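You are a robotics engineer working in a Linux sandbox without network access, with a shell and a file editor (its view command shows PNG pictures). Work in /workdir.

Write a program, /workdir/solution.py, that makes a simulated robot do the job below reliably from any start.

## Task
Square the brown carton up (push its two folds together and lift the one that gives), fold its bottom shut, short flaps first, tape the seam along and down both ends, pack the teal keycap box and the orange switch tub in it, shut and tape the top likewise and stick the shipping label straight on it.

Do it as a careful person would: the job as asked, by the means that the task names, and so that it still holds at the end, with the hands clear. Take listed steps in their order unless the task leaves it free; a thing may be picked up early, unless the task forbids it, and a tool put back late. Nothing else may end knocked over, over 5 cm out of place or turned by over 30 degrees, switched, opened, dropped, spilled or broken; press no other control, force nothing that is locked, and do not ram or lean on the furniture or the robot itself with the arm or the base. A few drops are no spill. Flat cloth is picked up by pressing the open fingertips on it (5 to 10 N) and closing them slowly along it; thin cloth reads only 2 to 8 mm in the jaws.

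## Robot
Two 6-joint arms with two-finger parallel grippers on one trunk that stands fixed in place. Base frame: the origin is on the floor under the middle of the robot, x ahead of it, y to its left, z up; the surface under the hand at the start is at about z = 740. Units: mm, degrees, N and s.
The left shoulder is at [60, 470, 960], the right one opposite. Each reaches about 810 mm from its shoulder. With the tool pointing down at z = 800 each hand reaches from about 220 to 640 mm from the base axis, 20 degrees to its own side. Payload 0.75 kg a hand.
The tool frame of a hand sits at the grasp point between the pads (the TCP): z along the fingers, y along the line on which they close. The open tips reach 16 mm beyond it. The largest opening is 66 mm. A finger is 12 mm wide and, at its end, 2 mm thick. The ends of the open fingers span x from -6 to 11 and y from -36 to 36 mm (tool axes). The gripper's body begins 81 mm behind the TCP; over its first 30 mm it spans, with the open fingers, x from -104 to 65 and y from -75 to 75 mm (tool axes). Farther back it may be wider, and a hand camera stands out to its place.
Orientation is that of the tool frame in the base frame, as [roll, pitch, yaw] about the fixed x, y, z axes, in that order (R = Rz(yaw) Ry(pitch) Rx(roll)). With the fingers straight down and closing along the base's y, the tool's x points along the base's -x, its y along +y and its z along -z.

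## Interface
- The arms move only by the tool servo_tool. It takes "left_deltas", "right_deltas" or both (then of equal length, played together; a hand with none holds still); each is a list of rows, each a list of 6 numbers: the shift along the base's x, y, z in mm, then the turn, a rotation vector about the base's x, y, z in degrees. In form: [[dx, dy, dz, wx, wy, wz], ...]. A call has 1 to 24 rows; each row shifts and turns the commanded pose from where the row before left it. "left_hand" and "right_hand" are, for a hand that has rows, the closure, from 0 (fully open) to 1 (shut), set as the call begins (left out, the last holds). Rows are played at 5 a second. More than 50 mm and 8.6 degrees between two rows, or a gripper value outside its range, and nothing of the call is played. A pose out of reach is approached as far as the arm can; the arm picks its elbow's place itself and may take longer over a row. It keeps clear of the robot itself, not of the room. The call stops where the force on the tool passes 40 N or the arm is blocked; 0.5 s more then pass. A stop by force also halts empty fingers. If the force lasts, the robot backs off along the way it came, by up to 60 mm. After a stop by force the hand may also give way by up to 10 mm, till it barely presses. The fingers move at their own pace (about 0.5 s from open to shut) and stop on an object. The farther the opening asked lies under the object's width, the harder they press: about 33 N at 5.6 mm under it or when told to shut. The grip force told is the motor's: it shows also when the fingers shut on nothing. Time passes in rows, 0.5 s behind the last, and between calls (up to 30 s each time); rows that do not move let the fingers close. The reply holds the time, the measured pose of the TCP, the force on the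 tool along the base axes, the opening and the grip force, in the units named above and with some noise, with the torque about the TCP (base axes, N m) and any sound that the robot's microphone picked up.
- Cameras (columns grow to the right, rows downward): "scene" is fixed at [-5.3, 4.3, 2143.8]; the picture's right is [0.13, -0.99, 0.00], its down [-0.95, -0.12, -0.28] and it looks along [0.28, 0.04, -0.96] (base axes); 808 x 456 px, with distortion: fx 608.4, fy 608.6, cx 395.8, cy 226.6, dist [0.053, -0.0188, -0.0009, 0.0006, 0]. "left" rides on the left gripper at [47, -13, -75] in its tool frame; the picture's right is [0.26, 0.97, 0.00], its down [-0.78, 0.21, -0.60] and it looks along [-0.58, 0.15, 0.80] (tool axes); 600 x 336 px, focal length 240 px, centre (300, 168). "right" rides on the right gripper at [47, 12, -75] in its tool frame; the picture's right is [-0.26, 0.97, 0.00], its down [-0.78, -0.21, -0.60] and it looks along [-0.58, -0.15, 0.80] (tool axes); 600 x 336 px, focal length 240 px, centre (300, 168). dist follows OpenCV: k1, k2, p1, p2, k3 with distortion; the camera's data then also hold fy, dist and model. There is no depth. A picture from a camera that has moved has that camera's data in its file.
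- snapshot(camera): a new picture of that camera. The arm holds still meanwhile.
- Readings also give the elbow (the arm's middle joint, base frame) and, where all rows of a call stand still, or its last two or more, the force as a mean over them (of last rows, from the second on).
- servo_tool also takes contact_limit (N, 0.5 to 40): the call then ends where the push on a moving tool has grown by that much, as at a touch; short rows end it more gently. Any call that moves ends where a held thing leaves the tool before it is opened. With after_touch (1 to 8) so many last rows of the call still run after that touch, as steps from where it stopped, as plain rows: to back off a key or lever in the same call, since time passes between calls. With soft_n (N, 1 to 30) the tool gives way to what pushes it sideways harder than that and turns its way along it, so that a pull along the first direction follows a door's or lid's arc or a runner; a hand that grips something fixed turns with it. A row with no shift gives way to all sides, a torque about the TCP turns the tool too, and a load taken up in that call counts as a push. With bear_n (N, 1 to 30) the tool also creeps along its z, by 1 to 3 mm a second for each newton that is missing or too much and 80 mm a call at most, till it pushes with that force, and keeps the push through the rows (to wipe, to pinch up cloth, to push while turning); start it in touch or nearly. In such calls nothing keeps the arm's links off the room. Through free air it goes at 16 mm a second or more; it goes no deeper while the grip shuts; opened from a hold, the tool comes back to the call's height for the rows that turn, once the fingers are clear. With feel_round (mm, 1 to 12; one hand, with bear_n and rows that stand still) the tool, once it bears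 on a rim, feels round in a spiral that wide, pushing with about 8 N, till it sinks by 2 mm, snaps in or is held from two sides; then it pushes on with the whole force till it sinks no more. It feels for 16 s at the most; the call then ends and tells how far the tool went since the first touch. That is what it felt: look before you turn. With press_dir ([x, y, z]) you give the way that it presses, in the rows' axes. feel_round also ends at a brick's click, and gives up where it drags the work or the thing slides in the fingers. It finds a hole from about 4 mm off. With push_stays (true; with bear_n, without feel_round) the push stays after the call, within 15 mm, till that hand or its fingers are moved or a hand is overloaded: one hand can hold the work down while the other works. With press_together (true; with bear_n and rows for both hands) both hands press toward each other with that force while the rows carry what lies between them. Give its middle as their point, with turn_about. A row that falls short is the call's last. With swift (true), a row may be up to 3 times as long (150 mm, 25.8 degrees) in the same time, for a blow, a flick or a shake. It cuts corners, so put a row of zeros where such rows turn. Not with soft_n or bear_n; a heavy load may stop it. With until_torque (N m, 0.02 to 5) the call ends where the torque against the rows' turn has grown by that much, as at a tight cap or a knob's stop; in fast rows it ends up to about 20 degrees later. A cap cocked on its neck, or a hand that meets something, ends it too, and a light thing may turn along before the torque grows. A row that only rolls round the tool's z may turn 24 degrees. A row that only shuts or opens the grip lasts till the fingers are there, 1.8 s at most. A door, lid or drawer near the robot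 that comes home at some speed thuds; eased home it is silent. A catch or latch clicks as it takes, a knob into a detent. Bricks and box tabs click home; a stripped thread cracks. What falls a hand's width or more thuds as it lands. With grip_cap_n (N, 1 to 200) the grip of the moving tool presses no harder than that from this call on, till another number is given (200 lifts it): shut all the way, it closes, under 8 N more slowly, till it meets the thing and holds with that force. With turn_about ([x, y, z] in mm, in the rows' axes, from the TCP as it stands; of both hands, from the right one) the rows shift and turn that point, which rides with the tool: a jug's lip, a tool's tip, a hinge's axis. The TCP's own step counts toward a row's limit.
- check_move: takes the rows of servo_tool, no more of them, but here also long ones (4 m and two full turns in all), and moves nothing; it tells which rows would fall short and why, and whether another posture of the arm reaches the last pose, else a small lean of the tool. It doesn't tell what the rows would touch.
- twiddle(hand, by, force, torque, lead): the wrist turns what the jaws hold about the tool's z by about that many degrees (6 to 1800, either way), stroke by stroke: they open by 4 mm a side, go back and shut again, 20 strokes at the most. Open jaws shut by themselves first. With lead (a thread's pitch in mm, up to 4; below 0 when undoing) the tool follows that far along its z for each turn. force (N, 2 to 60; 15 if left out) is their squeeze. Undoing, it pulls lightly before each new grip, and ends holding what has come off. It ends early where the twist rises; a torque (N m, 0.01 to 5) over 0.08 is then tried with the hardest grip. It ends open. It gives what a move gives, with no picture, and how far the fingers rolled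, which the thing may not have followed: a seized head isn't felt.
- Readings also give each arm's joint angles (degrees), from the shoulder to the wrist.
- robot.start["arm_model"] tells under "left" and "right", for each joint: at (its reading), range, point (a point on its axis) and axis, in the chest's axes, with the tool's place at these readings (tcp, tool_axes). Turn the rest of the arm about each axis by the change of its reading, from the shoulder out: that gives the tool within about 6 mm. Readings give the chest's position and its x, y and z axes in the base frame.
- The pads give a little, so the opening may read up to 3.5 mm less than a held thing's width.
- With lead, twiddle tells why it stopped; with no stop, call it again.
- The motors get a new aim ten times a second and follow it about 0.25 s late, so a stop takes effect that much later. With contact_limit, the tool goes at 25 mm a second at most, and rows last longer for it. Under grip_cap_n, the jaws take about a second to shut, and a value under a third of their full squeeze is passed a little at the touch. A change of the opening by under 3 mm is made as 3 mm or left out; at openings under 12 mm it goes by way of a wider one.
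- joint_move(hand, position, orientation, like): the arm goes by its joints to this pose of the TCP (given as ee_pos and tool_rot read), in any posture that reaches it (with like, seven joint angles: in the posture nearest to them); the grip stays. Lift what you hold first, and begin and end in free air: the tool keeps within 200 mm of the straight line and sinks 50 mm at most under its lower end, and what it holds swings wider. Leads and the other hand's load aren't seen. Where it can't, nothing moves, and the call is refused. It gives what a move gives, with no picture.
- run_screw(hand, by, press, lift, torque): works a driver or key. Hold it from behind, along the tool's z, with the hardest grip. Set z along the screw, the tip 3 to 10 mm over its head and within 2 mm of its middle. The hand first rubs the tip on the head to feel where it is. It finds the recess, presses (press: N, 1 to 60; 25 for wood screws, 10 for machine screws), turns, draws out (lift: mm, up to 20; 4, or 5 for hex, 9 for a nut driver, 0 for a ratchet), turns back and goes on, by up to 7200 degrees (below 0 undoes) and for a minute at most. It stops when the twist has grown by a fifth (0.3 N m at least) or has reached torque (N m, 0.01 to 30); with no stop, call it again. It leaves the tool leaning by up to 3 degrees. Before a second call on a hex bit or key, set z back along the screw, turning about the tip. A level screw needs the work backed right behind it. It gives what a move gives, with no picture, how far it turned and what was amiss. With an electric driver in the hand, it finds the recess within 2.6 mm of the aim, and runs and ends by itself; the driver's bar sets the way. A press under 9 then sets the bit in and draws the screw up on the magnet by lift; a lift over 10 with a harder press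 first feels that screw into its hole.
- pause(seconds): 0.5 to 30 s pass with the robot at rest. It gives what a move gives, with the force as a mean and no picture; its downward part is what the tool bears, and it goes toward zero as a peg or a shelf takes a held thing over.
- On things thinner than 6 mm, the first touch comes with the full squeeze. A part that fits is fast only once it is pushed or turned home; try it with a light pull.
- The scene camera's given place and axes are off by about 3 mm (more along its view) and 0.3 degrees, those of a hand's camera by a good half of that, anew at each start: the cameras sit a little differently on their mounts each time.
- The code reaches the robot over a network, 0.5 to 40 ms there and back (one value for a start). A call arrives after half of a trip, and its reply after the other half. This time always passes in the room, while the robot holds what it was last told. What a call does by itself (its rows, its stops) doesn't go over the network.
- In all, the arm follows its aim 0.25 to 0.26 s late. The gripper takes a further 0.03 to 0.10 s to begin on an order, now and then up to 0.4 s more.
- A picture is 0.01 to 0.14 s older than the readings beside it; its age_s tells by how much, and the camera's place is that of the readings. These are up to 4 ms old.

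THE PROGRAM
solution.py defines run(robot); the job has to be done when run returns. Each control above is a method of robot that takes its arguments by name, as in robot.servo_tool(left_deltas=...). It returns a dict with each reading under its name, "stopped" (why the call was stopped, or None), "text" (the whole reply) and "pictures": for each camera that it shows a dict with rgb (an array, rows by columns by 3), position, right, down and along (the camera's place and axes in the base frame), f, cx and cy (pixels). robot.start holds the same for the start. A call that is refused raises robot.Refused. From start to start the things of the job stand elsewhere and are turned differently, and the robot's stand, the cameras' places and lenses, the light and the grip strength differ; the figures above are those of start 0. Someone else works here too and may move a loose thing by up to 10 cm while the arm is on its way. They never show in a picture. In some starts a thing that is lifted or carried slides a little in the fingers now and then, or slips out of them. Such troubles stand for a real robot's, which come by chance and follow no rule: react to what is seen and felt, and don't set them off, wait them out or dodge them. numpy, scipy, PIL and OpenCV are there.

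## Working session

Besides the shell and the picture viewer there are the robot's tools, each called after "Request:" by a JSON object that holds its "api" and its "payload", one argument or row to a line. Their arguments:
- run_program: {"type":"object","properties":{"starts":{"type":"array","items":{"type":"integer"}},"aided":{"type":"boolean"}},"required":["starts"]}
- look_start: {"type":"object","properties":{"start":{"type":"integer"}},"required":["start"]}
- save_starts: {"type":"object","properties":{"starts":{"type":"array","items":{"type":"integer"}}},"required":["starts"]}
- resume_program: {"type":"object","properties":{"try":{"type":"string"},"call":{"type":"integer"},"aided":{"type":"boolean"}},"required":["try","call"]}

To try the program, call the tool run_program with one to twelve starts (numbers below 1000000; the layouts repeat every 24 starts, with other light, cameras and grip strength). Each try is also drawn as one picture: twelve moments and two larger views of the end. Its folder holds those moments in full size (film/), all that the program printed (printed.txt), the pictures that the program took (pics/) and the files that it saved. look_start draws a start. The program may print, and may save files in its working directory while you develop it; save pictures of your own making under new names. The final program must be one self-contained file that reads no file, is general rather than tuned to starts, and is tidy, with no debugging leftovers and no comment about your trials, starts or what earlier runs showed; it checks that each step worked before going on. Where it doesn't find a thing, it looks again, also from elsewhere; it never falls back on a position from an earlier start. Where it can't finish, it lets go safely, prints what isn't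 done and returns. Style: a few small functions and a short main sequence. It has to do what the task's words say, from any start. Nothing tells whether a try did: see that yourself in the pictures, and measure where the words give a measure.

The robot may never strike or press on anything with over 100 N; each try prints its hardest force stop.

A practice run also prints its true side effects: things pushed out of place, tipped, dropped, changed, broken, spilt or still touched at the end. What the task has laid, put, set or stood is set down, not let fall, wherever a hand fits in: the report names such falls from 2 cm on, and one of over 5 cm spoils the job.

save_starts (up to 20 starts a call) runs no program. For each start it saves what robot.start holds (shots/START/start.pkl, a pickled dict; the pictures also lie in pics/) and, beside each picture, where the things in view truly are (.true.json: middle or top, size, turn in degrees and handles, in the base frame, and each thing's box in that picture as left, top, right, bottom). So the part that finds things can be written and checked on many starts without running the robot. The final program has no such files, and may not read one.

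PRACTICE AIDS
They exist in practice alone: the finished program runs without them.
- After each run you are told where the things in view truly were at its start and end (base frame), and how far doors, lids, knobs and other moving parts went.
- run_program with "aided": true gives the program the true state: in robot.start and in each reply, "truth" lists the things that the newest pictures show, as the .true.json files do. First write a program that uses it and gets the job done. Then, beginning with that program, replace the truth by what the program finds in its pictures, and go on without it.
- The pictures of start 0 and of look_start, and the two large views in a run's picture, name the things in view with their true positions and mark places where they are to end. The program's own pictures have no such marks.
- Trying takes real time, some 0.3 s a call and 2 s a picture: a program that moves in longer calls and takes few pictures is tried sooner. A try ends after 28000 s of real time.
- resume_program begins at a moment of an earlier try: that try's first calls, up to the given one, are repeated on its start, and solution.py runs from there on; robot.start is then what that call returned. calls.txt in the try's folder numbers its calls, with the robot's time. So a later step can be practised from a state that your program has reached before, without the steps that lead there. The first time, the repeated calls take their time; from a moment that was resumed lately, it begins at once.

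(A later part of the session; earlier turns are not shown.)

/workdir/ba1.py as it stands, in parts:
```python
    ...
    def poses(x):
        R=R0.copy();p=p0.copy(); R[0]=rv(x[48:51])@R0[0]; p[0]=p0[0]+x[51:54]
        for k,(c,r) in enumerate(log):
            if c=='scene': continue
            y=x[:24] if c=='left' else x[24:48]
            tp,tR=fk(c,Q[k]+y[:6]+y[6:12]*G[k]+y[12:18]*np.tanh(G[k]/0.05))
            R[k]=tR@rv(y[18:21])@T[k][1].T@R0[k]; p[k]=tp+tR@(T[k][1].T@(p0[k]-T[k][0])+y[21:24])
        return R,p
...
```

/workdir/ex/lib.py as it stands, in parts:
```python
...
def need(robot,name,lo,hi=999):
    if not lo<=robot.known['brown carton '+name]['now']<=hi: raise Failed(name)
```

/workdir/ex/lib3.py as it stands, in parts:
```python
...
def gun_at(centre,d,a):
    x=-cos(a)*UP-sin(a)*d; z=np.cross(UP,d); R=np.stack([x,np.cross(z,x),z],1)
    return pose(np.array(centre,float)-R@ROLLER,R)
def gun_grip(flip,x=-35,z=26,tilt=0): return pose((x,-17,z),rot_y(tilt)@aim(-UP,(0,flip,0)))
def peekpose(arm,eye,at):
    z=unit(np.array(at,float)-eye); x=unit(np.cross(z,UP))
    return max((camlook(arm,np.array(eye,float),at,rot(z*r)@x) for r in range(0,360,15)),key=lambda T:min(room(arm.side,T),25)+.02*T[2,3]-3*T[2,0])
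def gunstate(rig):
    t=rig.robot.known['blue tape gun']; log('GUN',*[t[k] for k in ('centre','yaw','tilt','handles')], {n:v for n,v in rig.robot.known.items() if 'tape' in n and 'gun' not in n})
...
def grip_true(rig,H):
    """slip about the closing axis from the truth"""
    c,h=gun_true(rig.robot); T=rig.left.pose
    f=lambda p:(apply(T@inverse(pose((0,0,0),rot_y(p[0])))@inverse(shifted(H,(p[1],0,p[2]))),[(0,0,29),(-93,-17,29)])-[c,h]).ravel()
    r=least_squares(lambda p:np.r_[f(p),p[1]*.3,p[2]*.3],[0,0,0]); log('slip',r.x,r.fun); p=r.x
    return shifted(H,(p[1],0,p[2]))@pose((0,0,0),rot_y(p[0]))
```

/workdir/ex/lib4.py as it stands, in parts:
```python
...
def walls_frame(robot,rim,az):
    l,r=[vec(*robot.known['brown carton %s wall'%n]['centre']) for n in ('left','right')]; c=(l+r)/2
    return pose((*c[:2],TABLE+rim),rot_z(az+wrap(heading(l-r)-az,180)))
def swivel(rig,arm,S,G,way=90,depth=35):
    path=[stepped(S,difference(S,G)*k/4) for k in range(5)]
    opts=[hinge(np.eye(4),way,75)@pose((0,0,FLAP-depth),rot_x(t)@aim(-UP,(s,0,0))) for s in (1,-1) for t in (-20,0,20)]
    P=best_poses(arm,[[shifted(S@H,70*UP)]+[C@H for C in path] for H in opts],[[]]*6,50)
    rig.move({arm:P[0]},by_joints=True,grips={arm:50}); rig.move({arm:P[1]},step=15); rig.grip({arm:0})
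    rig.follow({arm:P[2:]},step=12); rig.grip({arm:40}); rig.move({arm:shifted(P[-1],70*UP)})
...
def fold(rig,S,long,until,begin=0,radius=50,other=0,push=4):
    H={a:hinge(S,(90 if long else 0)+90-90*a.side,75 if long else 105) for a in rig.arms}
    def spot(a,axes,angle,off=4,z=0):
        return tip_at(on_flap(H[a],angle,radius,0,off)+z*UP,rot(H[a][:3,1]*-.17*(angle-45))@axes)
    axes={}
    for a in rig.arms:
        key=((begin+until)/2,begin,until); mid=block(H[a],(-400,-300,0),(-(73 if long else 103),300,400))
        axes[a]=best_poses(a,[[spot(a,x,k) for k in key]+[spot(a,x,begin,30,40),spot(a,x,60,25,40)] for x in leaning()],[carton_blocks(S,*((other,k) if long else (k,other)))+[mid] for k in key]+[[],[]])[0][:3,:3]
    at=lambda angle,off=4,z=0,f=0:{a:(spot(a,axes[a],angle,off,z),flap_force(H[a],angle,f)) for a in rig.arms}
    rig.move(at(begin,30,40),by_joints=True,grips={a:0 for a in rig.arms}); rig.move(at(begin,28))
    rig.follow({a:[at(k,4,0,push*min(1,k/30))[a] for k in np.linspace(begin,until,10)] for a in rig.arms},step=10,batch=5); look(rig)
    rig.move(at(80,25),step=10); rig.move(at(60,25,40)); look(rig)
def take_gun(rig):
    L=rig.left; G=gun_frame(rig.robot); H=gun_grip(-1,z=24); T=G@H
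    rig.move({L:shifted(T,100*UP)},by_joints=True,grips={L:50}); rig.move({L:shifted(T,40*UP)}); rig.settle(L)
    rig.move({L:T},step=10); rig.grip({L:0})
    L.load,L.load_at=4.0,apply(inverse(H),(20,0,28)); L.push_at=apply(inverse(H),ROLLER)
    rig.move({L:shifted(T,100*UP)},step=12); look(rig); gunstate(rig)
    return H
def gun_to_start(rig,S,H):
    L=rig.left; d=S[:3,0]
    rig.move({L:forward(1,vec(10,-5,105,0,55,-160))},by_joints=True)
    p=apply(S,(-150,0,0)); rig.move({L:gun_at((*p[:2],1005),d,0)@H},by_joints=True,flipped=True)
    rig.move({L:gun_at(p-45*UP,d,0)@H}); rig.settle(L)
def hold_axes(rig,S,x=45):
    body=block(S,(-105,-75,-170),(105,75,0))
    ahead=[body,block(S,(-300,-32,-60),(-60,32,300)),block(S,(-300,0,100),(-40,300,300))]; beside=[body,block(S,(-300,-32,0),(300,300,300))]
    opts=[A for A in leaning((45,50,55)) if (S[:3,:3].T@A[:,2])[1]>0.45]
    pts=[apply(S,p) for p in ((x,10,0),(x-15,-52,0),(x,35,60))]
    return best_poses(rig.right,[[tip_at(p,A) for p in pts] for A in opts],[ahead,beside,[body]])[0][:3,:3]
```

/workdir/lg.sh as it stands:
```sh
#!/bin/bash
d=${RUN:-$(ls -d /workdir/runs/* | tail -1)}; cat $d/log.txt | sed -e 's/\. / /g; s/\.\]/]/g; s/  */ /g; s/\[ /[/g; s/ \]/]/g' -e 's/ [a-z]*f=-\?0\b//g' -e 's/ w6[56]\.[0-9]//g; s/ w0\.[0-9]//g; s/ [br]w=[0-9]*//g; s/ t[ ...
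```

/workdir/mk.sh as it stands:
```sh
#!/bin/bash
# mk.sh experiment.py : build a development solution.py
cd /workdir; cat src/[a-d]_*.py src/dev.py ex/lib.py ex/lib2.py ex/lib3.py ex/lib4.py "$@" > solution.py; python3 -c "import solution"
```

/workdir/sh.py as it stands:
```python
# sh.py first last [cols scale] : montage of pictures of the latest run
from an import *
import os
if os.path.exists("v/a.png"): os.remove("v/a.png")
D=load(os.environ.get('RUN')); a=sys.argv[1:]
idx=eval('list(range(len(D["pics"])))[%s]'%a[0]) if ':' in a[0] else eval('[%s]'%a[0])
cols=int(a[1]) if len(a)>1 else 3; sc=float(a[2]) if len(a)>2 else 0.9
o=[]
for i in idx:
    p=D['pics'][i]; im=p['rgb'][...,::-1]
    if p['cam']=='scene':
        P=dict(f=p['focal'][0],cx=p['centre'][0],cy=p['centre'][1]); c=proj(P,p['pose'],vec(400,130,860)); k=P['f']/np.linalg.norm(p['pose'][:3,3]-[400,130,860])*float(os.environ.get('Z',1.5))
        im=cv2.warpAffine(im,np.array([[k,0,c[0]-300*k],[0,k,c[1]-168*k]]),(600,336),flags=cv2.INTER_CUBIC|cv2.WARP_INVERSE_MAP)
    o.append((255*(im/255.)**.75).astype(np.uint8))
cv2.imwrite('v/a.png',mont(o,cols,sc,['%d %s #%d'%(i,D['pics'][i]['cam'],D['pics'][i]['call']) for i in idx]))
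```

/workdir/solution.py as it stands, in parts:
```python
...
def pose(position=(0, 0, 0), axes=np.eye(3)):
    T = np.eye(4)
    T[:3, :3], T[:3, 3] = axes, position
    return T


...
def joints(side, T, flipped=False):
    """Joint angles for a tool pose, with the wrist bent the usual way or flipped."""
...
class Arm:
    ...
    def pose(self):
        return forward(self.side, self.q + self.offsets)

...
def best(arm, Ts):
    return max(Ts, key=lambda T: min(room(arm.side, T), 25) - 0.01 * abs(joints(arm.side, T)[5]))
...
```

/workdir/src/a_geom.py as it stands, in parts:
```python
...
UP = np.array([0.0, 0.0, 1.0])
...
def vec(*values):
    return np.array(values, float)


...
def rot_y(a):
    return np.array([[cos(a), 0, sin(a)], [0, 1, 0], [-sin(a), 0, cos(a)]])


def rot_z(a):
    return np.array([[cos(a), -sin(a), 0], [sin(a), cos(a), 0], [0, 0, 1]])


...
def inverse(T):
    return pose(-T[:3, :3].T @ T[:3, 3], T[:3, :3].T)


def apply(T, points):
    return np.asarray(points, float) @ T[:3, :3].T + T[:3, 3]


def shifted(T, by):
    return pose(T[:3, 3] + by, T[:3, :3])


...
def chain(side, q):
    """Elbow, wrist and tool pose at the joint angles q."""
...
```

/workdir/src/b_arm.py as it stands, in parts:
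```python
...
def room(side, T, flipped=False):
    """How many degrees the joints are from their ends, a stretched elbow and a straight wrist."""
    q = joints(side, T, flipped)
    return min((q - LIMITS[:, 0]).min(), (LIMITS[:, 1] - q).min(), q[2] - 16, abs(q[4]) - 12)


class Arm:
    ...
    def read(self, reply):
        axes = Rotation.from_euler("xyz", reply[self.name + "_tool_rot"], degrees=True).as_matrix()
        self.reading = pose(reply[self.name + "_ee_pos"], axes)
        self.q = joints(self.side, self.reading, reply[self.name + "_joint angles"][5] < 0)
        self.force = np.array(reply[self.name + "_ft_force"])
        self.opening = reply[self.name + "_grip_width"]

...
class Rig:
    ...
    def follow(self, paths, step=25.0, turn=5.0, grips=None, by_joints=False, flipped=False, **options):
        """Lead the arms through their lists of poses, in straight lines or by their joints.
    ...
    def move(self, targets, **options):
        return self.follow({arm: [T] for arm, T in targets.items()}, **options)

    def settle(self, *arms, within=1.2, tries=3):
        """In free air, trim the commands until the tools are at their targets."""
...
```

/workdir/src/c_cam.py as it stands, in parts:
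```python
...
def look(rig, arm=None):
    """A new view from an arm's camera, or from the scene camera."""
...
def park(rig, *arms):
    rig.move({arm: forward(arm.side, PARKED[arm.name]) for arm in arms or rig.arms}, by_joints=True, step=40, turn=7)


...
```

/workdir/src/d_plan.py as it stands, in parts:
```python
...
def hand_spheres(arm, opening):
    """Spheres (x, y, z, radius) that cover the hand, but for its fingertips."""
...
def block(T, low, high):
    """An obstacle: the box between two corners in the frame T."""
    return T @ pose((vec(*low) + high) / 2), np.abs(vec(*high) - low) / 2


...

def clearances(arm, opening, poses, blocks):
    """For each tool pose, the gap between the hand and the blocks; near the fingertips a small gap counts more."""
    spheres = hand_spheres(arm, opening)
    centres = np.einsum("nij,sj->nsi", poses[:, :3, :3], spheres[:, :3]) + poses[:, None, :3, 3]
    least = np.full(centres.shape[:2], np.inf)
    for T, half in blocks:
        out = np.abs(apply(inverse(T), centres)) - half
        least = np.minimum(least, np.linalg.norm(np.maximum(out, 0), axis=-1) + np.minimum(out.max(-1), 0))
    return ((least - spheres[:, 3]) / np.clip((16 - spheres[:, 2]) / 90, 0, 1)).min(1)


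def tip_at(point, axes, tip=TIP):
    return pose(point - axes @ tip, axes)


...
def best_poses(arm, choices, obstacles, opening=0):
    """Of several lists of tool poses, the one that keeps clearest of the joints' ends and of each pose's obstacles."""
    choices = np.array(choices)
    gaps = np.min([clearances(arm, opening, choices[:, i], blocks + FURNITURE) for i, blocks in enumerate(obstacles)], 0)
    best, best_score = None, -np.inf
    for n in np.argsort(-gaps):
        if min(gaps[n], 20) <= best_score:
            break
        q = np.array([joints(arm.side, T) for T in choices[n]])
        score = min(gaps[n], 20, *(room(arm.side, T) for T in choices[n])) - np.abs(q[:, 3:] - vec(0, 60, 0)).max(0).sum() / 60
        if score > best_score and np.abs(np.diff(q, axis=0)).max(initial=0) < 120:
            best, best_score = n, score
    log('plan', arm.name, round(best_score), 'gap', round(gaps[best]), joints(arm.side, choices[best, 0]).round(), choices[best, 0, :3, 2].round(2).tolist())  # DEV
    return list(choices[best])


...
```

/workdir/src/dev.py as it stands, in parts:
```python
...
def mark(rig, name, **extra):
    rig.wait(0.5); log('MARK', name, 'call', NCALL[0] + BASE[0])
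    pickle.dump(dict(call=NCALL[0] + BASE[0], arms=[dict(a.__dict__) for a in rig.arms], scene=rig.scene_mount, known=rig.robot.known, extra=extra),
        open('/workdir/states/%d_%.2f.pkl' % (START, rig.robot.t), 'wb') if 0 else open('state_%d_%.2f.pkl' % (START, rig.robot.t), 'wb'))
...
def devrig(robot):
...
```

```bash
cd /workdir; W=170 ./lg.sh | grep -v '^#1[5-9]\|^#2[0-2]'; Z=1.9 python3 sh.py 1,2,5,6 4 0.6
```

```text
#1 snap 0 scene C[368 129 861] y-150 t90 lbf=90 rbf=91 fbf=-1 bbf=-1 lw=87 
plan left 17 gap 24 [37 9 114 65 31 2] [0.2, -0.74, -0.65]
plan right 19 gap 25 [40 40 63 51 63 6] [-0.2, 0.74, -0.65]
#3 n8 l p[353 166 1003] e[2 2 -4 1 0 1] F[6 -3 -1] | r p[464 -43 1010] e[2 -2 3 0 0 0] F[-9 -5 -1] | C[368 129 861] y-150 t90 fbf=-1 bbf=-1 lbf=90 rbf=91 lw=87 
#4 n2 l p[355 165 965] e[3 3 -2 1 0 1] F[2 -1 3] | r p[464 -42 969] e[4 -3 3 0 0 0] F[2 1 2] | C[368 129 861] y-150 t90 bbf=-1 fbf=-1 lbf=90 rbf=91 lw=87 
#5 n5 l p[370 136 963] e[-23 45 44 -12 -7 1] F[-7 8 0] | r p[451 -15 968] e[30 -46 48 13 7 -1] F[-4 -8 -1] | C[370 130 861] y-152 t90 fbf=7 bbf=7 lbf=90 rbf=91 lw=87 
#6 n5 l p[390 103 944] e[-3 12 25 -4 -3 1] F[-7 9 4] | r p[432 19 951] e[12 -12 31 5 2 -1] F[-5 -11 4] | C[373 128 861] y-153 t90 fbf=58 bbf=55 lbf=88 rbf=88 lw=87 btf=1 
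#7 n3 l p[395 94 922] e[2 2 2 0 0 0] F[-4 7 7] | r p[428 28 928] e[8 -3 8 1 0 -1] F[-7 -7 4] | C[374 127 861] y-153 t90 fbf=90 bbf=82 lbf=89 rbf=89 lw=87 ftf=-1 btf=2 
#8 snap 1 scene C[374 127 861] y-153 t90 fbf=90 bbf=82 lbf=89 rbf=89 lw=87 ftf=-1 btf=2 
#9 n4 l p[392 99 951] e[2 3 -1 0 0 0] F[4 -3 -2] | r p[429 22 957] e[6 -4 4 0 0 -1] F[0 -1 -4] | C[372 128 861] y-153 t90 fbf=54 bbf=52 lbf=89 rbf=89 lw=87 btf=1 
#10 n3 l p[383 110 1005] e[0 1 -1 0 -1 0] F[6 -5 -1] | r p[434 12 1009] e[3 -1 4 0 0 0] F[-1 1 -5] | C[371 130 861] y-154 t90 fbf=44 bbf=40 lbf=89 rbf=89 lw=87 btf=1 
#11 snap 2 scene C[371 130 861] y-154 t90 fbf=44 bbf=40 lbf=89 rbf=89 lw=87 btf=1 
#12 n20 l p[311 449 1041] e[0 1 -2 1 0 0] F[5 -2 2] | r p[277 -571 1006] e[-1 1 0 0 0 0] F[5 -2 2] | C[371 130 861] y-154 t90 fbf=44 lbf=89 lw=87 rbf=89 
#13 snap 3 scene C[371 130 861] y-154 t90 fbf=44 lbf=89 lw=87 rbf=89 
#14 n0 C[371 130 861] y-154 t90 fbf=44 lbf=89 lw=87 rbf=89 
MARK long call 169
#23 n9 l p[448 465 862] e[-1 -2 -2 0 1 0] F[-1 1 -9] w21.9 | C[371 130 861] y-154 t90 lw=87 fbf=44 lbf=89 
#24 snap 4 scene C[371 130 861] y-154 t90 lw=87 fbf=44 lbf=89 
GUN [483.0, 491.0, 867.0] 9.0 1 [[393.0, 459.0, 869.0]] {}
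#25 n8 l p[466 396 1027] e[-1 -2 -3 0 0 0] F[1 0 -9] w21.9 | C[371 130 861] y-154 t90 fbf=44 lbf=89 lw=87 bbf=40 rbf=89 
#27 n10 l p[237 -29 1176] e[-4 -1 -6 0 1 -1] F[0 -2 1] w21.9 | C[371 130 861] y-154 t90 rbf=89 bbf=40 fbf=44 lbf=89 lw=87 btf=1 
#28 n6 l p[236 -29 1036] e[-5 -1 -6 1 0 -1] F[1 -2 0] w21.9 | C[371 130 861] y-154 t90 rbf=89 bbf=40 fbf=44 lbf=89 btf=1 
#29 n1 l p[244 -27 1044] e[4 1 2 0 0 1] F[0 1 -9] w21.9 | C[371 130 861] y-154 t90 rbf=89 bbf=40 fbf=44 lbf=89 btf=1 
#30 n1 l p[238 -29 1043] e[-2 -1 1 0 0 0] F[2 -7 -7] w21.9 | C[371 130 861] y-154 t90 rbf=89 bbf=40 fbf=44 lbf=89 btf=1 
#31 n1 l p[241 -27 1040] e[1 0 -2 0 0 0] F[0 -1 0] w21.9 | C[371 130 861] y-154 t90 rbf=89 bbf=40 fbf=44 lbf=89 btf=1 
#32 snap 5 scene C[371 130 861] y-154 t90 rbf=89 bbf=40 fbf=44 lbf=89 btf=1 
GUN [222.0, -22.0, 1004.0] -26.0 91 [[236.0, -13.0, 1098.0]] {}
slip [1.2 -0.4 -8.6] [-1.9 -1.5 0.5 -1.8 -1.2 -0.5 -0.1 -2.6]
#33 n0 C[371 130 861] y-154 t90 rbf=89 bbf=40 fbf=44 lbf=89 btf=1 
MARK gun call 188
plan right 14 gap 16 [47 48 53 39 50 29] [0.0, 0.71, -0.71]
#35 n14 r p[431 100 1001] e[1 1 5 1 0 0] F[-8 -10 -1] | C[371 130 861] y-154 t90 fbf=44 lbf=89 bbf=40 rbf=89 lw=87 btf=1 
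#36 n2 r p[430 100 968] e[1 0 2 0 0 0] F[12 13 1] | C[371 130 861] y-154 t90 fbf=45 lbf=89 bbf=40 lw=87 rbf=89 btf=1 
#37 n7 r p[437 84 932] e[-3 5 11 1 -1 0] F[8 11 8] | C[383 108 861] y-155 t91 fbf=68 lbf=89 bbf=63 lw=87 rbf=89 btf=13 
#38 snap 6 scene C[383 108 861] y-155 t91 fbf=68 lbf=89 bbf=63 lw=87 rbf=89 btf=13 
#39 n0 C[383 108 861] y-155 t91 fbf=68 lbf=89 bbf=63 lw=87 rbf=89 btf=13 
MARK held call 194
```

View /workdir/v/a.png

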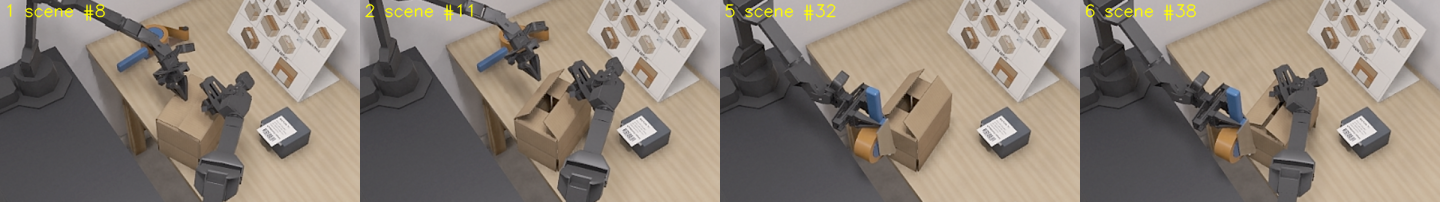

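```bash
cd /workdir; python3 - <<'EOF'
s=open('src/d_plan.py').read()
s=s.replace('''def clearances(arm, opening, poses, blocks):
    """For each tool pose, the gap between the hand and the blocks; near the fingertips a small gap counts more."""
    spheres = hand_spheres(arm, opening)
    centres = np.einsum("nij,sj->nsi", poses[:, :3, :3], spheres[:, :3]) + poses[:, None, :3, 3]
    least = np.full(centres.shape[:2], np.inf)
    for T, half in blocks:
        out = np.abs(apply(inverse(T), centres)) - half
        least = np.minimum(least, np.linalg.norm(np.maximum(out, 0), axis=-1) + np.minimum(out.max(-1), 0))
    return ((least - spheres[:, 3]) / np.clip((16 - spheres[:, 2]) / 90, 0, 1)).min(1)
''','''def distances(points, blocks):
    least = np.full(points.shape[:-1], np.inf)
    for T, half in blocks:
        out = np.abs(apply(inverse(T), points)) - half
        least = np.minimum(least, np.linalg.norm(np.maximum(out, 0), axis=-1) + np.minimum(out.max(-1), 0))
    return least


def clearances(arm, opening, poses, blocks):
    """For each tool pose, the gap between the hand and the blocks; near the fingertips a small gap counts more."""
    spheres = hand_spheres(arm, opening)
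    centres = np.einsum("nij,sj->nsi", poses[:, :3, :3], spheres[:, :3]) + poses[:, None, :3, 3]
    return ((distances(centres, blocks) - spheres[:, 3]) / np.clip((16 - spheres[:, 2]) / 90, 0, 1)).min(1)


def forearm_gap(arm, q, blocks):
    elbow, wrist, _ = chain(arm.side, q)
    return distances(np.linspace(wrist, elbow, 6), blocks).min() - 35
''')
s=s.replace('''        score = min(gaps[n], 20, *(room(arm.side, T) for T in choices[n])) -''','''        score = min(gaps[n], 20, *(room(arm.side, T) for T in choices[n]), *(forearm_gap(arm, a, b) for a, b in zip(q, obstacles))) -''')
open('src/d_plan.py','w').write(s)
s=open('ex/lib4.py').read()
s=s[:s.index('def hold_axes')]+'''
def hold(rig,S,push=12):
    R=rig.right
    body=block(S,(-105,-75,-170),(105,75,0)); gun=block(S,(-200,-30,-60),(-75,200,330))
    opts=[(x,rot_z(w)@rot_y(180-t)) for x in (0,20,40,60) for w in (0,10,20,28) for t in (15,20,25,30,35,40)]
    P=best_poses(R,[[S@tip_at(vec(x,0,z),A) for z in (0,75)] for x,A in opts],[[body,gun],[body,gun]],66)
    rig.move({R:P[1]},by_joints=True,grips={R:66}); rig.settle(R)
    rig.move({R:shifted(P[0],42*UP)},step=12)
    for z,w,f in ((30,54,.5),(16,44,.8),(0,40,1)): rig.move({R:(shifted(P[0],z*UP),-push*f*UP)},step=6,grips={R:w})
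    return P[0]
'''
open('ex/lib4.py','w').write(s)
EOF
cat > ex/e10.py <<'EOF'
def main(robot):
    rig=devrig(robot); L,R=rig.arms; look(rig); look(rig,L)
    S=X['S']; d=S[:3,0]; H=grip_true(rig,gun_grip(-1,z=24))
    P=hold(rig,S); look(rig); mark(rig,'held',S=S,P=P,H=H)
    S=walls_frame(robot,170,35)
    G=lambda x,z,a=0,fx=0,fz=0:(gun_at(apply(S,(x,0,z)),d,a)@H,fx*d+fz*UP)
    rig.move({L:G(-125,-45)},step=8); rig.move({L:G(-117,-45,0,4)},step=4); look(rig); gunstate(rig)
    rig.follow({L:[G(-117,-20,0,4),G(-117,0,0,4),G(-113.5,8.5,0,3,-3),G(-105,12,0,0,-5),G(-80,12,0,0,-6)]},step=6,batch=6); look(rig); gunstate(rig)
    mark(rig,'on top',S=S,P=P,H=H)
    rig.move({R:shifted(P,60*UP)},step=12); rig.move({R:peekpose(R,apply(S,(-20,-190,90)),apply(S,(-40,0,0)))},by_joints=True); look(rig,R)
    rig.move({L:G(0,12,0,0,-6)},step=8); look(rig,R); look(rig); gunstate(rig)
EOF
./mk.sh ex/e10.py
```

```text
(no output)
```

Request:
{"api": "resume_program", "payload": {
  "try": "037_start9",
  "call": 188,
  "aided": true
}}

```text
start 9: the program ran to its end; ended at 345 s after 27 calls; force stops 0; side effects: parcel gun is still touched; parcel back bottom is still touched; parcel front bottom is still touched; picture: runs/038_start9/film.png
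truly, at the start (base frame, mm): teal keycap box middle [364.0, -174.0, 756.0], turned 49.0 degrees; brown carton inside top [472.0, 248.0, 818.0], turned -95.0 degrees; orange switch tub middle [513.0, -202.0, 771.0], turned -179.0 degrees; shipping label middle [604.0, -105.0, 815.0], turned -90.0 degrees; brown carton right bottom flap middle [417.0, 72.0, 744.0], turned to -0.0 degrees (shut 90.0, open 0.0); brown carton back bottom flap middle [415.0, 103.0, 751.0], turned to 0.0 degrees (shut 90.0, open 0.0); brown carton front bottom flap middle [428.0, 252.0, 742.0], turned to 0.0 degrees (shut 90.0, open 0.0); brown carton left bottom flap middle [434.0, 282.0, 748.0], turned to 0.0 degrees (shut 90.0, open 0.0); brown carton back wall middle [499.0, 96.0, 751.0], turned to 178.0 degrees (shut 90.0, open 0.0); label feeder middle [637.0, -105.0, 777.0], turned -90.0 degrees; brown carton left wall middle [514.0, 275.0, 748.0], turned to 2.0 degrees (shut 90.0, open 0.0); brown carton back top flap middle [583.0, 89.0, 751.0], turned to 0.0 degrees (shut 90.0, open 0.0); brown carton front top flap middle [595.0, 238.0, 742.0], turned to 0.0 degrees (shut 90.0, open 0.0); brown carton left top flap middle [593.0, 269.0, 748.0], turned to 0.0 degrees (shut 90.0, open 0.0)
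truly, at the end (base frame, mm): brown carton middle [461.0, -8.0, 865.0], turned 165.0 degrees; teal keycap box middle [447.0, -341.0, 756.0], turned 0.0 degrees; brown carton inside top [443.0, -83.0, 905.0], turned 165.0 degrees; orange switch tub middle [500.0, -419.0, 771.0], turned -179.0 degrees; shipping label middle [604.0, -105.0, 815.0], turned -90.0 degrees; brown carton front bottom flap middle [458.0, -31.0, 942.0], turned to 35.8 degrees (shut 90.0, open 0.0); brown carton back bottom flap middle [423.0, -138.0, 944.0], turned to 30.1 degrees (shut 90.0, open 0.0); blue tape gun middle [319.0, -6.0, 1069.0], turned -161.0 degrees; brown carton right bottom flap middle [373.0, -66.0, 911.0], turned to 88.3 degrees (shut 90.0, open 0.0); brown carton left bottom flap middle [507.0, -98.0, 905.0], turned to 88.4 degrees (shut 90.0, open 0.0); brown carton back wall middle [416.0, -155.0, 865.0], turned to 92.6 degrees (shut 90.0, open 0.0); brown carton right wall middle [335.0, -55.0, 869.0], turned to 87.4 degrees (shut 90.0, open 0.0); brown carton front top flap middle [458.0, -7.0, 781.0], turned to -0.4 degrees (shut 90.0, open 0.0); brown carton back top flap middle [413.0, -153.0, 781.0], turned to 1.6 degrees (shut 90.0, open 0.0); brown carton right top flap middle [332.0, -54.0, 789.0], turned to -0.0 degrees (shut 90.0, open 0.0); label feeder middle [637.0, -105.0, 777.0], turned -90.0 degrees
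truly, parts that move: brown carton right bottom flap turns from 90 (shut) to 0 (open) degrees: -0 at the start, -0 to 91.6 on the way, 88.3 at the end; brown carton back bottom flap turns from 90 (shut) to 0 (open) degrees: 0 at the start, -1.3 to 82.6 on the way, 30.1 at the end; brown carton front bottom flap turns from 90 (shut) to 0 (open) degrees: 0 at the start, -1.2 to 90 on the way, 35.8 at the end; brown carton left bottom flap turns from 90 (shut) to 0 (open) degrees: 0 at the start, 0 to 90.4 on the way, 88.4 at the end; brown carton back wall turns from 90 (shut) to 0 (open) degrees: 178 at the start, 92.6 to 178 on the way, 92.6 at the end; brown carton left wall turns from 90 (shut) to 0 (open) degrees: 2 at the start, 2 to 87.4 on the way, 87.4 at the end; brown carton back top flap turns from 90 (shut) to 0 (open) degrees: 0 at the start, -0.8 to 7.8 on the way, 1.6 at the end; brown carton front top flap turns from 90 (shut) to 0 (open) degrees: 0 at the start, -1.9 to 1.1 on the way, -0.4 at the end
```

```bash
cd /workdir; W=170 ./lg.sh ; Z=1.5 python3 sh.py 1: 4 0.7
```

```text
#1 snap 0 scene C[371 130 861] y-154 t90 rbf=89 bbf=40 fbf=44 lbf=89 btf=1 
#2 snap 1 left C[371 130 861] y-154 t90 rbf=89 bbf=40 fbf=44 lbf=89 btf=1 
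slip [1.2 -0.4 -8.1] [-2.4 -1.7 0 -2.3 -1.5 0 -0.1 -2.4]
plan right -4 gap -3 [55 48 48 -0 50 0] [0.33, 0.47, -0.82]
#4 n15 r p[454 82 1004] e[2 1 4 0 -1 0] F[-2 -4 0] | C[371 130 861] y-154 t90 fbf=44 lbf=89 bbf=40 lw=87 rbf=89 btf=1 
#5 n1 r p[452 81 997] e[0 0 -3 0 0 0] F[11 15 2] | C[371 130 861] y-154 t90 fbf=44 lbf=89 bbf=40 lw=87 rbf=89 btf=1 
#6 n1 r p[452 79 1002] e[0 -1 2 0 0 0] F[2 4 -2] | C[371 130 861] y-154 t90 fbf=44 bbf=40 lbf=89 lw=87 rbf=89 btf=1 
#7 n1 r p[451 81 1002] e[-1 0 3 1 0 0] F[-10 -14 -3] | C[371 130 861] y-154 t90 fbf=44 bbf=40 lbf=89 lw=87 rbf=89 btf=1 
#8 n3 r p[450 83 976] e[-2 3 10 1 0 1] F[9 15 5] | C[374 127 865] y-154 t91 lbf=89 fbf=44 bbf=49 lw=87 rbf=89 btf=1 
#9 n3 r p[449 84 960] e[-3 3 6 1 0 1] F[8 12 6] w53.8 | C[375 121 861] y-154 t90 lbf=88 fbf=49 bbf=62 lw=87 rbf=89 btf=4 
#10 n3 r p[447 84 947] e[-5 3 6 1 0 1] F[-1 1 6] w43.7 | C[382 111 861] y-156 t90 fbf=55 lbf=88 bbf=52 lw=87 rbf=89 btf=7 
#11 n3 r p[448 86 946] e[-4 6 22 2 -1 1] F[0 2 18] w40.7 | C[382 112 862] y-156 t90 fbf=55 lbf=88 bbf=48 lw=87 rbf=89 ftf=1 
#12 snap 2 scene I[414 42 902] y-156 fbf=55 lbf=88 bbf=48 lw=87 rbf=89 
#13 n0 I[414 42 902] y-156 fbf=55 lbf=88 bbf=48 lw=87 rbf=89 
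MARK held call 201
#14 n5 l p[273 -38 1042] e[0 0 -1 0 0 0] F[-4 8 -3] w21.9 | I[414 42 902] y-156 fbf=55 lbf=88 bbf=48 lw=87 rbf=88 
#15 n2 l p[276 -37 1042] e[-3 -2 -1 1 0 -1] F[-8 4 -4] w21.9 | ['heard: rip'] I[414 42 901] y-155 fbf=55 lbf=88 bbf=48 lw=87 rbf=88 
#16 snap 3 scene I[414 42 901] y-155 fbf=55 lbf=88 bbf=48 lw=87 rbf=88 
GUN [256.0, -30.0, 1006.0] 142.0 89 [[273.0, -24.0, 1099.0]] {}
#17 n6 l p[279 -35 1070] e[-34 -15 -30 0 0 0] F[-4 -2 -11] w22.0 | ['heard: rip'] I[415 42 901] y-155 fbf=55 lbf=88 bbf=48 lw=87 rbf=88 
#18 n6 l p[283 -33 1092] e[-31 -13 -8 1 0 0] F[-3 0 -8] w22.0 | I[415 42 901] y-155 fbf=55 lbf=88 bbf=48 lw=87 rbf=88 
#19 n6 l p[285 -32 1092] e[-28 -12 -7 1 2 -3] F[-10 3 -5] w21.9 | ['the right forearm leant on something, up to 6 N'] I[416 41 901] y-156 fbf=55 lbf=88 bbf=48 lw=87 rbf=8
#20 snap 4 scene I[416 41 901] y-156 lbf=88 bbf=48 lw=87 rbf=88 
GUN [265.0, -24.0, 1057.0] 179.0 89 [[284.0, -18.0, 1149.0]] {}
#21 n0 ['the right forearm leant on something, up to 6 N'] I[416 40 901] y-156 lbf=88 bbf=48 lw=87 rbf=88 btf=1 
MARK on top call 209
#22 n6 r p[454 79 987] e[2 -1 3 0 0 0] F[-10 -15 -4] w39.7 | ['the right forearm leant on something, up to 7 N'] I[420 35 901] y-157 lbf=88 bbf=40 lw=87 rbf=88 btf=2 
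#23 n17 r p[431 -74 961] e[2 -1 4 1 0 0] F[11 10 2] w39.7 | I[439 -79 901] y164 bbf=30 rbf=88 lbf=88 lw=87 btf=2 
#24 snap 5 right C[460 -5 861] y164 t90 fbf=35 bbf=30 rbf=88 lbf=88 btf=2 
#25 n10 l p[346 -11 1103] e[-41 -24 4 -2 4 -5] F[-21 11 4] w23.8 | C[461 -8 865] y165 t90 fbf=35 bbf=30 rbf=88 lbf=88 btf=1 
#26 snap 6 right C[461 -8 865] y165 t90 fbf=35 bbf=30 rbf=88 lbf=88 btf=1 
#27 snap 7 scene C[461 -8 865] y165 t90 fbf=35 bbf=30 rbf=88 lbf=88 btf=1 
GUN [319.0, -6.0, 1069.0] -161.0 90 [[354.0, 7.0, 1156.0]] {}
```

View /workdir/v/a.png

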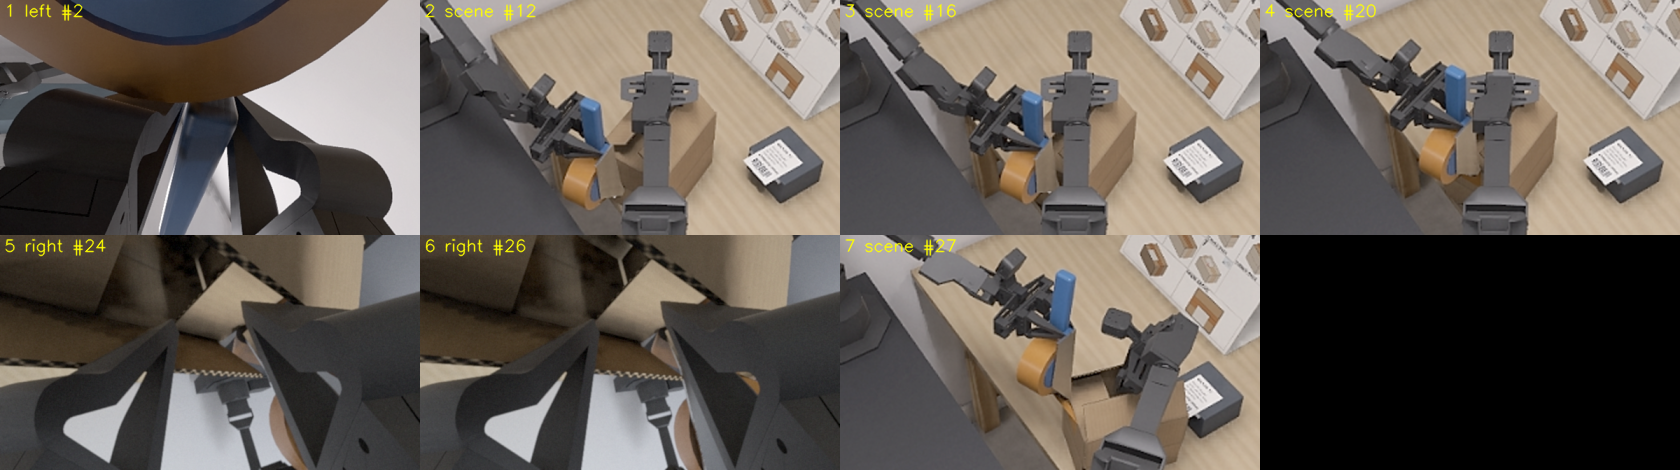

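```bash
cd /workdir; cat > t_g.py <<'EOF'
from solution import *
H=gun_grip(-1,z=24)
for cx in (320,400):
 for cy in (-30,10,50):
  for az in (20,30,40):
    d=rot_z(az)[:,0]; out=[]
    for top in (910,838):
        c=vec(cx,cy,top)
        out.append(min(round(room(1,gun_at(c+x*d+z*UP,d,a)@H,True)) for x,z,a in ((-150,-45,-15),(-150,90,-15),(-117,12,-20),(-50,12,-20),(0,12,0),(60,12,0),(105,12,0),(117,0,30),(117,-45,50),(150,-45,60),(150,50,40))))
    S=pose((cx,cy,910),rot_z(az)); best=None
    for x in (0,20,40,60):
        for t in (10,15,20,25,30,35):
            Ts=[S@tip_at(vec(x,0,z),rot_y(180-t)) for z in (0,70)]; r=min(room(-1,T) for T in Ts)
            G=gun_at(apply(S,(-90,0,12)),d,-20)
            g=forearm_gap(type('a',(),dict(side=-1)),joints(-1,Ts[0]),[block(G,(-153,-30,10),(0,-5,48)),block(G@H,(-22,-77,-97),(22,77,-71))])
            s=min(r,g)
            if best is None or s>best[0]: best=(round(s),x,t,round(r),round(g))
    print(cx,cy,az,out,best)
EOF
python3 t_g.py
```

```text
320 -30 20 [16, 17] (44, 0, 15, 44, 47)
320 -30 30 [17, 26] (39, 20, 10, 39, 40)
320 -30 40 [19, 25] (21, 60, 10, 27, 21)
320 10 20 [17, 20] (39, 0, 20, 39, 40)
320 10 30 [20, 28] (35, 0, 10, 35, 37)
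320 10 40 [20, 31] (14, 60, 15, 14, 17)
320 50 20 [19, 22] (31, 0, 20, 31, 39)
320 50 30 [21, 29] (27, 60, 30, 27, 28)
320 50 40 [21, 35] (16, 60, 25, 16, 17)
400 -30 20 [8, 0] (32, 20, 15, 32, 37)
400 -30 30 [14, 15] (17, 0, 10, 33, 17)
400 -30 40 [14, 24] (-6, 60, 10, -5, -6)
400 10 20 [9, 5] (25, 0, 20, 31, 25)
400 10 30 [16, 17] (9, 0, 15, 24, 9)
400 10 40 [17, 26] (-6, 60, 10, -5, -6)
400 50 20 [10, 8] (15, 40, 35, 20, 15)
400 50 30 [17, 19] (6, 20, 30, 26, 6)
400 50 40 [19, 27] (-5, 60, 20, -5, -4)
```

```bash
cd /workdir; python3 - <<'EOF'
s=open('ex/lib4.py').read()
s=s[:s.index('def hold(')]+'''
def hold(rig,S,push=12):
    R=rig.right
    body=block(S,(-105,-75,-170),(105,75,0)); G=gun_at(apply(S,(-90,0,12)),S[:3,0],-22); gun=block(G,(-153,-60,0),(150,60,58))
    opts=[(x,rot_y(180-t)) for x in (0,20,40,60) for t in (10,15,20,25,30,35)]
    P=best_poses(R,[[S@tip_at(vec(x,0,z),A) for z in (0,70)] for x,A in opts],[[body,gun],[body]],66)
    rig.move({R:P[1]},by_joints=True,grips={R:66}); rig.move({R:shifted(P[0],55*UP)}); rig.settle(R)
    rig.move({R:(shifted(P[0],20*UP),-push*.6*UP)},step=6); rig.move({R:(P[0],-push*UP)},step=6,grips={R:56})
    return P[0]
'''
s=s.replace("rig.move({L:gun_at(p-45*UP,d,0)@H}); rig.settle(L)","rig.move({L:gun_at(p-45*UP,d,-15)@H})")
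s=s.replace("step=10,batch=5); look(rig)\n","step=10,batch=5)\n    if long: rig.move(at(until,4,0,push+4))\n    look(rig)\n")
open('ex/lib4.py','w').write(s)
EOF
cat > ex/e10.py <<'EOF'
def main(robot):
    rig=devrig(robot); L,R=rig.arms; look(rig)
    park(rig,R); swivel(rig,L,walls_frame(robot,168,35),pose((395,10,908),rot_z(28))); look(rig); need(robot,'left bottom flap',85); need(robot,'right bottom flap',85)
    fold(rig,walls_frame(robot,168,35),True,95,other=90,push=7,radius=55); park(rig); look(rig); mark(rig,'long')
    S=walls_frame(robot,170,35); H=take_gun(rig); gun_to_start(rig,S,H); look(rig); H=grip_true(rig,H); mark(rig,'gun',S=S,H=H)
    P=hold(rig,S); look(rig); mark(rig,'held',S=S,P=P,H=H); need(robot,'back bottom flap',80)
    S=walls_frame(robot,170,35); d=S[:3,0]
    G=lambda x,z,a=-15,fx=0,fz=0:(gun_at(apply(S,(x,0,z)),d,a)@H,fx*d+fz*UP)
    rig.move({L:G(-125,-45)},step=8); rig.move({L:G(-117,-45,-15,4)},step=4); look(rig); gunstate(rig)
    rig.follow({L:[G(-117,-20,-15,4),G(-117,0,-17,4),G(-113.5,8.5,-20,3,-3),G(-105,12,-22,0,-5),G(-85,12,-22,0,-8)]},step=6,batch=6); look(rig); gunstate(rig)
    mark(rig,'on top',S=S,P=P,H=H)
EOF
./mk.sh ex/e10.py
```

```text
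(no output)
```

Request:
{"api": "resume_program", "payload": {
  "try": "035_start9",
  "call": 155,
  "aided": true
}}

```text
start 9: the program ran to its end; ended at 347 s after 57 calls; force stops 0; side effects: parcel back bottom is still touched; parcel front bottom is still touched; parcel gun is still touched; picture: runs/039_start9/film.png
truly, at the start (base frame, mm): teal keycap box middle [364.0, -174.0, 756.0], turned 49.0 degrees; brown carton inside top [472.0, 248.0, 818.0], turned -95.0 degrees; orange switch tub middle [513.0, -202.0, 771.0], turned -179.0 degrees; shipping label middle [604.0, -105.0, 815.0], turned -90.0 degrees; brown carton right bottom flap middle [417.0, 72.0, 744.0], turned to -0.0 degrees (shut 90.0, open 0.0); brown carton back bottom flap middle [415.0, 103.0, 751.0], turned to 0.0 degrees (shut 90.0, open 0.0); brown carton front bottom flap middle [428.0, 252.0, 742.0], turned to 0.0 degrees (shut 90.0, open 0.0); brown carton left bottom flap middle [434.0, 282.0, 748.0], turned to 0.0 degrees (shut 90.0, open 0.0); brown carton back wall middle [499.0, 96.0, 751.0], turned to 178.0 degrees (shut 90.0, open 0.0); label feeder middle [637.0, -105.0, 777.0], turned -90.0 degrees; brown carton left wall middle [514.0, 275.0, 748.0], turned to 2.0 degrees (shut 90.0, open 0.0); brown carton back top flap middle [583.0, 89.0, 751.0], turned to 0.0 degrees (shut 90.0, open 0.0); brown carton front top flap middle [595.0, 238.0, 742.0], turned to 0.0 degrees (shut 90.0, open 0.0); brown carton left top flap middle [593.0, 269.0, 748.0], turned to 0.0 degrees (shut 90.0, open 0.0)
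truly, at the end (base frame, mm): brown carton middle [363.0, 80.0, 861.0], turned -154.0 degrees; teal keycap box middle [447.0, -341.0, 756.0], turned 0.0 degrees; brown carton inside top [396.0, 11.0, 901.0], turned -154.0 degrees; orange switch tub middle [500.0, -419.0, 771.0], turned -179.0 degrees; shipping label middle [604.0, -105.0, 815.0], turned -90.0 degrees; brown carton front bottom flap middle [379.0, 47.0, 915.0], turned to 77.3 degrees (shut 90.0, open 0.0); brown carton back bottom flap middle [407.0, -27.0, 913.0], turned to 81.1 degrees (shut 90.0, open 0.0); brown carton left bottom flap middle [455.0, 41.0, 904.0], turned to 89.4 degrees (shut 90.0, open 0.0); blue tape gun middle [204.0, -73.0, 1018.0], turned 32.0 degrees; brown carton right bottom flap middle [332.0, -21.0, 904.0], turned to 89.5 degrees (shut 90.0, open 0.0); brown carton back wall middle [424.0, -61.0, 861.0], turned to 92.6 degrees (shut 90.0, open 0.0); brown carton left wall middle [490.0, 56.0, 861.0], turned to 87.4 degrees (shut 90.0, open 0.0); brown carton right wall middle [297.0, -36.0, 861.0], turned to 87.4 degrees (shut 90.0, open 0.0); brown carton front top flap middle [363.0, 80.0, 778.0], turned to 0.4 degrees (shut 90.0, open 0.0); brown carton back top flap middle [423.0, -60.0, 778.0], turned to 1.3 degrees (shut 90.0, open 0.0); brown carton left top flap middle [490.0, 56.0, 781.0], turned to 0.0 degrees (shut 90.0, open 0.0)
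truly, parts that move: brown carton right bottom flap turns from 90 (shut) to 0 (open) degrees: -0 at the start, -0 to 91.6 on the way, 89.5 at the end; brown carton back bottom flap turns from 90 (shut) to 0 (open) degrees: 0 at the start, -1.3 to 88.8 on the way, 81.1 at the end; brown carton front bottom flap turns from 90 (shut) to 0 (open) degrees: 0 at the start, -1.2 to 90.3 on the way, 77.3 at the end; brown carton left bottom flap turns from 90 (shut) to 0 (open) degrees: 0 at the start, 0 to 90.4 on the way, 89.4 at the end; brown carton back wall turns from 90 (shut) to 0 (open) degrees: 178 at the start, 92.6 to 178 on the way, 92.6 at the end; brown carton left wall turns from 90 (shut) to 0 (open) degrees: 2 at the start, 2 to 87.4 on the way, 87.4 at the end; brown carton back top flap turns from 90 (shut) to 0 (open) degrees: 0 at the start, 0 to 1.6 on the way, 1.3 at the end; brown carton front top flap turns from 90 (shut) to 0 (open) degrees: 0 at the start, -0.2 to 0.6 on the way, 0.4 at the end
```

```bash
cd /workdir; W=170 ./lg.sh | awk '/MARK long/{s=1;print} /slip/{s=0} !s' | grep -v snap; Z=1.5 python3 sh.py -4: 4 0.7
```

```text
#2 n21 r p[280 -570 1005] e[2 2 -1 0 0 0] F[6 -2 1] | C[368 129 861] y-150 t90 lbf=90 fbf=-1 bbf=-1 lw=87 rbf=91 
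plan left 18 gap 229 [48 21 69 -0 90 78] [0.0, 0.0, -1.0]
#3 n17 l p[370 124 1016] e[2 0 -1 0 -1 0] F[8 -9 2] w49.6 | C[368 129 861] y-150 t90 fbf=-1 lbf=90 rbf=91 bbf=-1 lw=87 
#4 n5 l p[370 124 947] e[2 1 0 0 0 0] F[1 -2 3] w49.6 | C[368 129 861] y-150 t90 fbf=-1 lbf=90 rbf=91 lw=87 bbf=-1 
#5 n1 l p[369 125 946] e[2 1 -1 0 0 0] F[2 -2 5] w2.3 | C[369 128 861] y-150 t90 lbf=90 rbf=91 lw=87 bbf=-1 btf=1 
#6 n8 l p[364 76 947] e[3 2 0 0 -1 0] F[-6 9 -2] w2.3 | C[363 80 862] y-152 t90 lbf=90 rbf=91 lw=87 bbf=-1 btf=1 
#7 n1 l p[364 76 947] e[3 2 0 0 -1 0] F[-6 9 -2] w40.3 | C[363 80 861] y-152 t90 lbf=90 rbf=91 lw=87 bbf=-1 btf=1 
#8 n3 l p[362 75 1014] e[2 1 -3 0 0 0] F[-1 3 -5] w40.3 | C[363 80 861] y-152 t90 lbf=90 rbf=91 bbf=-1 lw=87 btf=1 
plan left 13 gap 19 [44 13 107 59 27 13] [0.2, -0.74, -0.65]
plan right 19 gap 20 [36 32 77 53 62 -1] [-0.2, 0.74, -0.65]
#10 n23 l p[347 117 1009] e[1 1 -3 0 0 1] F[6 -6 -1] | r p[451 -95 1016] e[1 -2 5 0 -1 0] F[-8 -4 -1] | C[363 80 861] y-152 t90 bbf=-1 lbf=90 rbf=91 lw=87 btf=1 
#11 n2 l p[349 117 971] e[2 4 -1 0 0 1] F[1 -1 3] | r p[452 -93 975] e[3 -3 4 0 0 0] F[2 0 2] | C[363 80 861] y-152 t90 bbf=-1 lbf=90 rbf=91 lw=87 btf=1 
#12 n5 l p[364 88 969] e[-23 51 50 -12 -7 0] F[-6 8 0] | r p[439 -64 973] e[30 -50 54 13 6 0] F[-2 -6 -2] | C[363 83 861] y-154 t90 fbf=7 bbf=7 lbf=90 rbf=91 lw=87 btf=1 
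#13 n5 l p[377 66 963] e[-10 29 44 -8 -5 0] F[-7 10 3] | r p[428 -44 965] e[19 -30 46 9 4 0] F[-4 -12 0] | C[363 83 861] y-154 t90 fbf=34 bbf=31 lbf=90 rbf=91 lw=87 
#14 n5 l p[386 50 946] e[-2 12 27 -5 -3 0] F[-6 8 3] | r p[420 -27 951] e[11 -13 32 5 2 0] F[-3 -9 3] | C[363 83 861] y-154 t90 fbf=61 bbf=55 lbf=90 rbf=91 lw=87 
#15 n5 l p[390 42 921] e[3 4 2 0 0 0] F[-5 9 6] | r p[415 -17 924] e[6 -3 5 0 0 0] F[-3 -5 6] | C[364 82 861] y-154 t90 fbf=90 bbf=86 lbf=90 rbf=90 lw=87 btf=1 
#16 n1 l p[390 42 921] e[3 4 2 0 0 0] F[-4 6 10] | r p[415 -18 922] e[7 -3 3 0 0 0] F[0 -2 7] | C[364 82 861] y-154 t90 fbf=90 bbf=88 lbf=90 rbf=90 lw=87 btf=1 
#18 n4 l p[385 46 951] e[0 4 -3 1 0 0] F[3 -4 -2] | r p[416 -21 957] e[5 -1 3 0 0 -1] F[0 0 -3] | C[363 82 861] y-154 t90 fbf=58 bbf=55 lbf=89 rbf=89 lw=87 btf=1 
#19 n3 l p[378 58 1006] e[0 2 -2 0 0 0] F[5 -6 -1] | r p[421 -32 1012] e[2 1 4 0 0 0] F[-1 0 -5] | C[363 82 861] y-155 t90 fbf=46 bbf=44 lbf=89 rbf=89 lw=87 btf=1 
#21 n18 l p[311 451 1039] e[1 2 -4 1 -1 0] F[4 -2 3] | r p[280 -571 1006] e[3 1 0 0 0 0] F[6 -2 2] | C[363 82 861] y-155 t90 fbf=46 
#23 n0 C[363 82 861] y-155 t90 fbf=46 
MARK long call 178
slip [2.3 -0.1 -8.8] [-2.2 -1.6 -0.7 -1.9 -1.2 -0.6 -0 -2.6]
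#39 n0 C[363 82 861] y-155 t90 rbf=89 bbf=44 fbf=46 lbf=89 btf=1 
MARK gun call 194
plan right 4 gap 38 [57 46 46 -8 76 33] [0.23, 0.11, -0.97]
#41 n11 r p[410 18 998] e[1 -1 2 0 0 0] F[-8 -13 -5] | C[363 82 861] y-155 t90 fbf=46 bbf=44 lbf=89 rbf=89 lw=87 btf=1 
#42 n1 r p[410 18 983] e[1 -1 2 0 0 0] F[11 16 3] | C[363 82 861] y-155 t90 fbf=46 bbf=44 lbf=89 rbf=89 lw=87 btf=1 
#43 n1 r p[410 18 982] e[1 -1 1 0 0 0] F[-9 -16 -4] | C[363 82 861] y-155 t90 fbf=46 bbf=44 lbf=89 rbf=89 lw=87 btf=1 
#44 n1 r p[410 19 977] e[1 0 -4 0 0 0] F[-2 -4 1] | C[363 82 861] y-155 t90 fbf=46 bbf=44 lbf=89 rbf=89 lw=87 btf=1 
#45 n1 r p[408 20 982] e[-1 1 0 0 0 1] F[10 16 3] | C[363 82 861] y-155 t90 fbf=46 bbf=44 lbf=89 rbf=89 lw=87 btf=1 
#46 n6 r p[407 20 950] e[-2 1 4 1 0 0] F[8 12 8] | C[363 82 861] y-155 t90 fbf=58 bbf=64 lbf=89 rbf=89 lw=87 btf=1 
#47 n4 r p[406 22 935] e[-3 3 9 1 0 0] F[0 0 8] w55.3 | C[363 81 861] y-155 t90 fbf=77 bbf=81 lbf=89 rbf=89 lw=87 btf=1 
#49 n0 C[363 81 861] y-155 t90 fbf=77 bbf=81 lbf=89 rbf=89 lw=87 btf=1 
MARK held call 204
#50 n4 l p[215 -89 1023] e[0 2 -4 0 0 0] F[0 0 -10] w21.9 | C[363 81 861] y-155 t90 fbf=77 bbf=81 lbf=89 rbf=89 lw=87 btf=1 
#51 n2 l p[215 -87 1025] e[-7 0 -2 0 0 -1] F[-4 -11 -7] w21.9 | ['heard: rip'] C[363 81 861] y-155 t90 fbf=77 bbf=81 lbf=89 rbf=89 lw=87 btf=1 
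GUN [205.0, -76.0, 986.0] 27.0 89 [[199.0, -80.0, 1081.0]] {}
#53 n6 l p[220 -86 1052] e[-14 -4 -21 -2 6 0] F[-3 -2 -10] w22.0 | ['heard: rip'] C[363 80 861] y-154 t90 fbf=77 bbf=81 lbf=89 rbf=89 lw=87 btf=1 
#54 n6 l p[211 -89 1059] e[-23 -6 -14 0 3 -1] F[-2 -11 -5] w22.2 | ['heard: rip'] C[363 80 861] y-154 t90 fbf=77 bbf=81 lbf=89 rbf=89 lw=87 btf=1 
#55 n2 l p[214 -86 1057] e[-20 -4 -17 0 5 -2] F[-3 -11 -5] w22.2 | C[363 80 861] y-154 t90 fbf=77 bbf=81 lbf=89 rbf=89 lw=87 btf=1 
GUN [204.0, -73.0, 1018.0] 32.0 88 [[198.0, -80.0, 1113.0]] {}
#57 n0 C[363 80 861] y-154 t90 fbf=77 bbf=81 lbf=89 rbf=89 lw=87 btf=1 
MARK on top call 212
```

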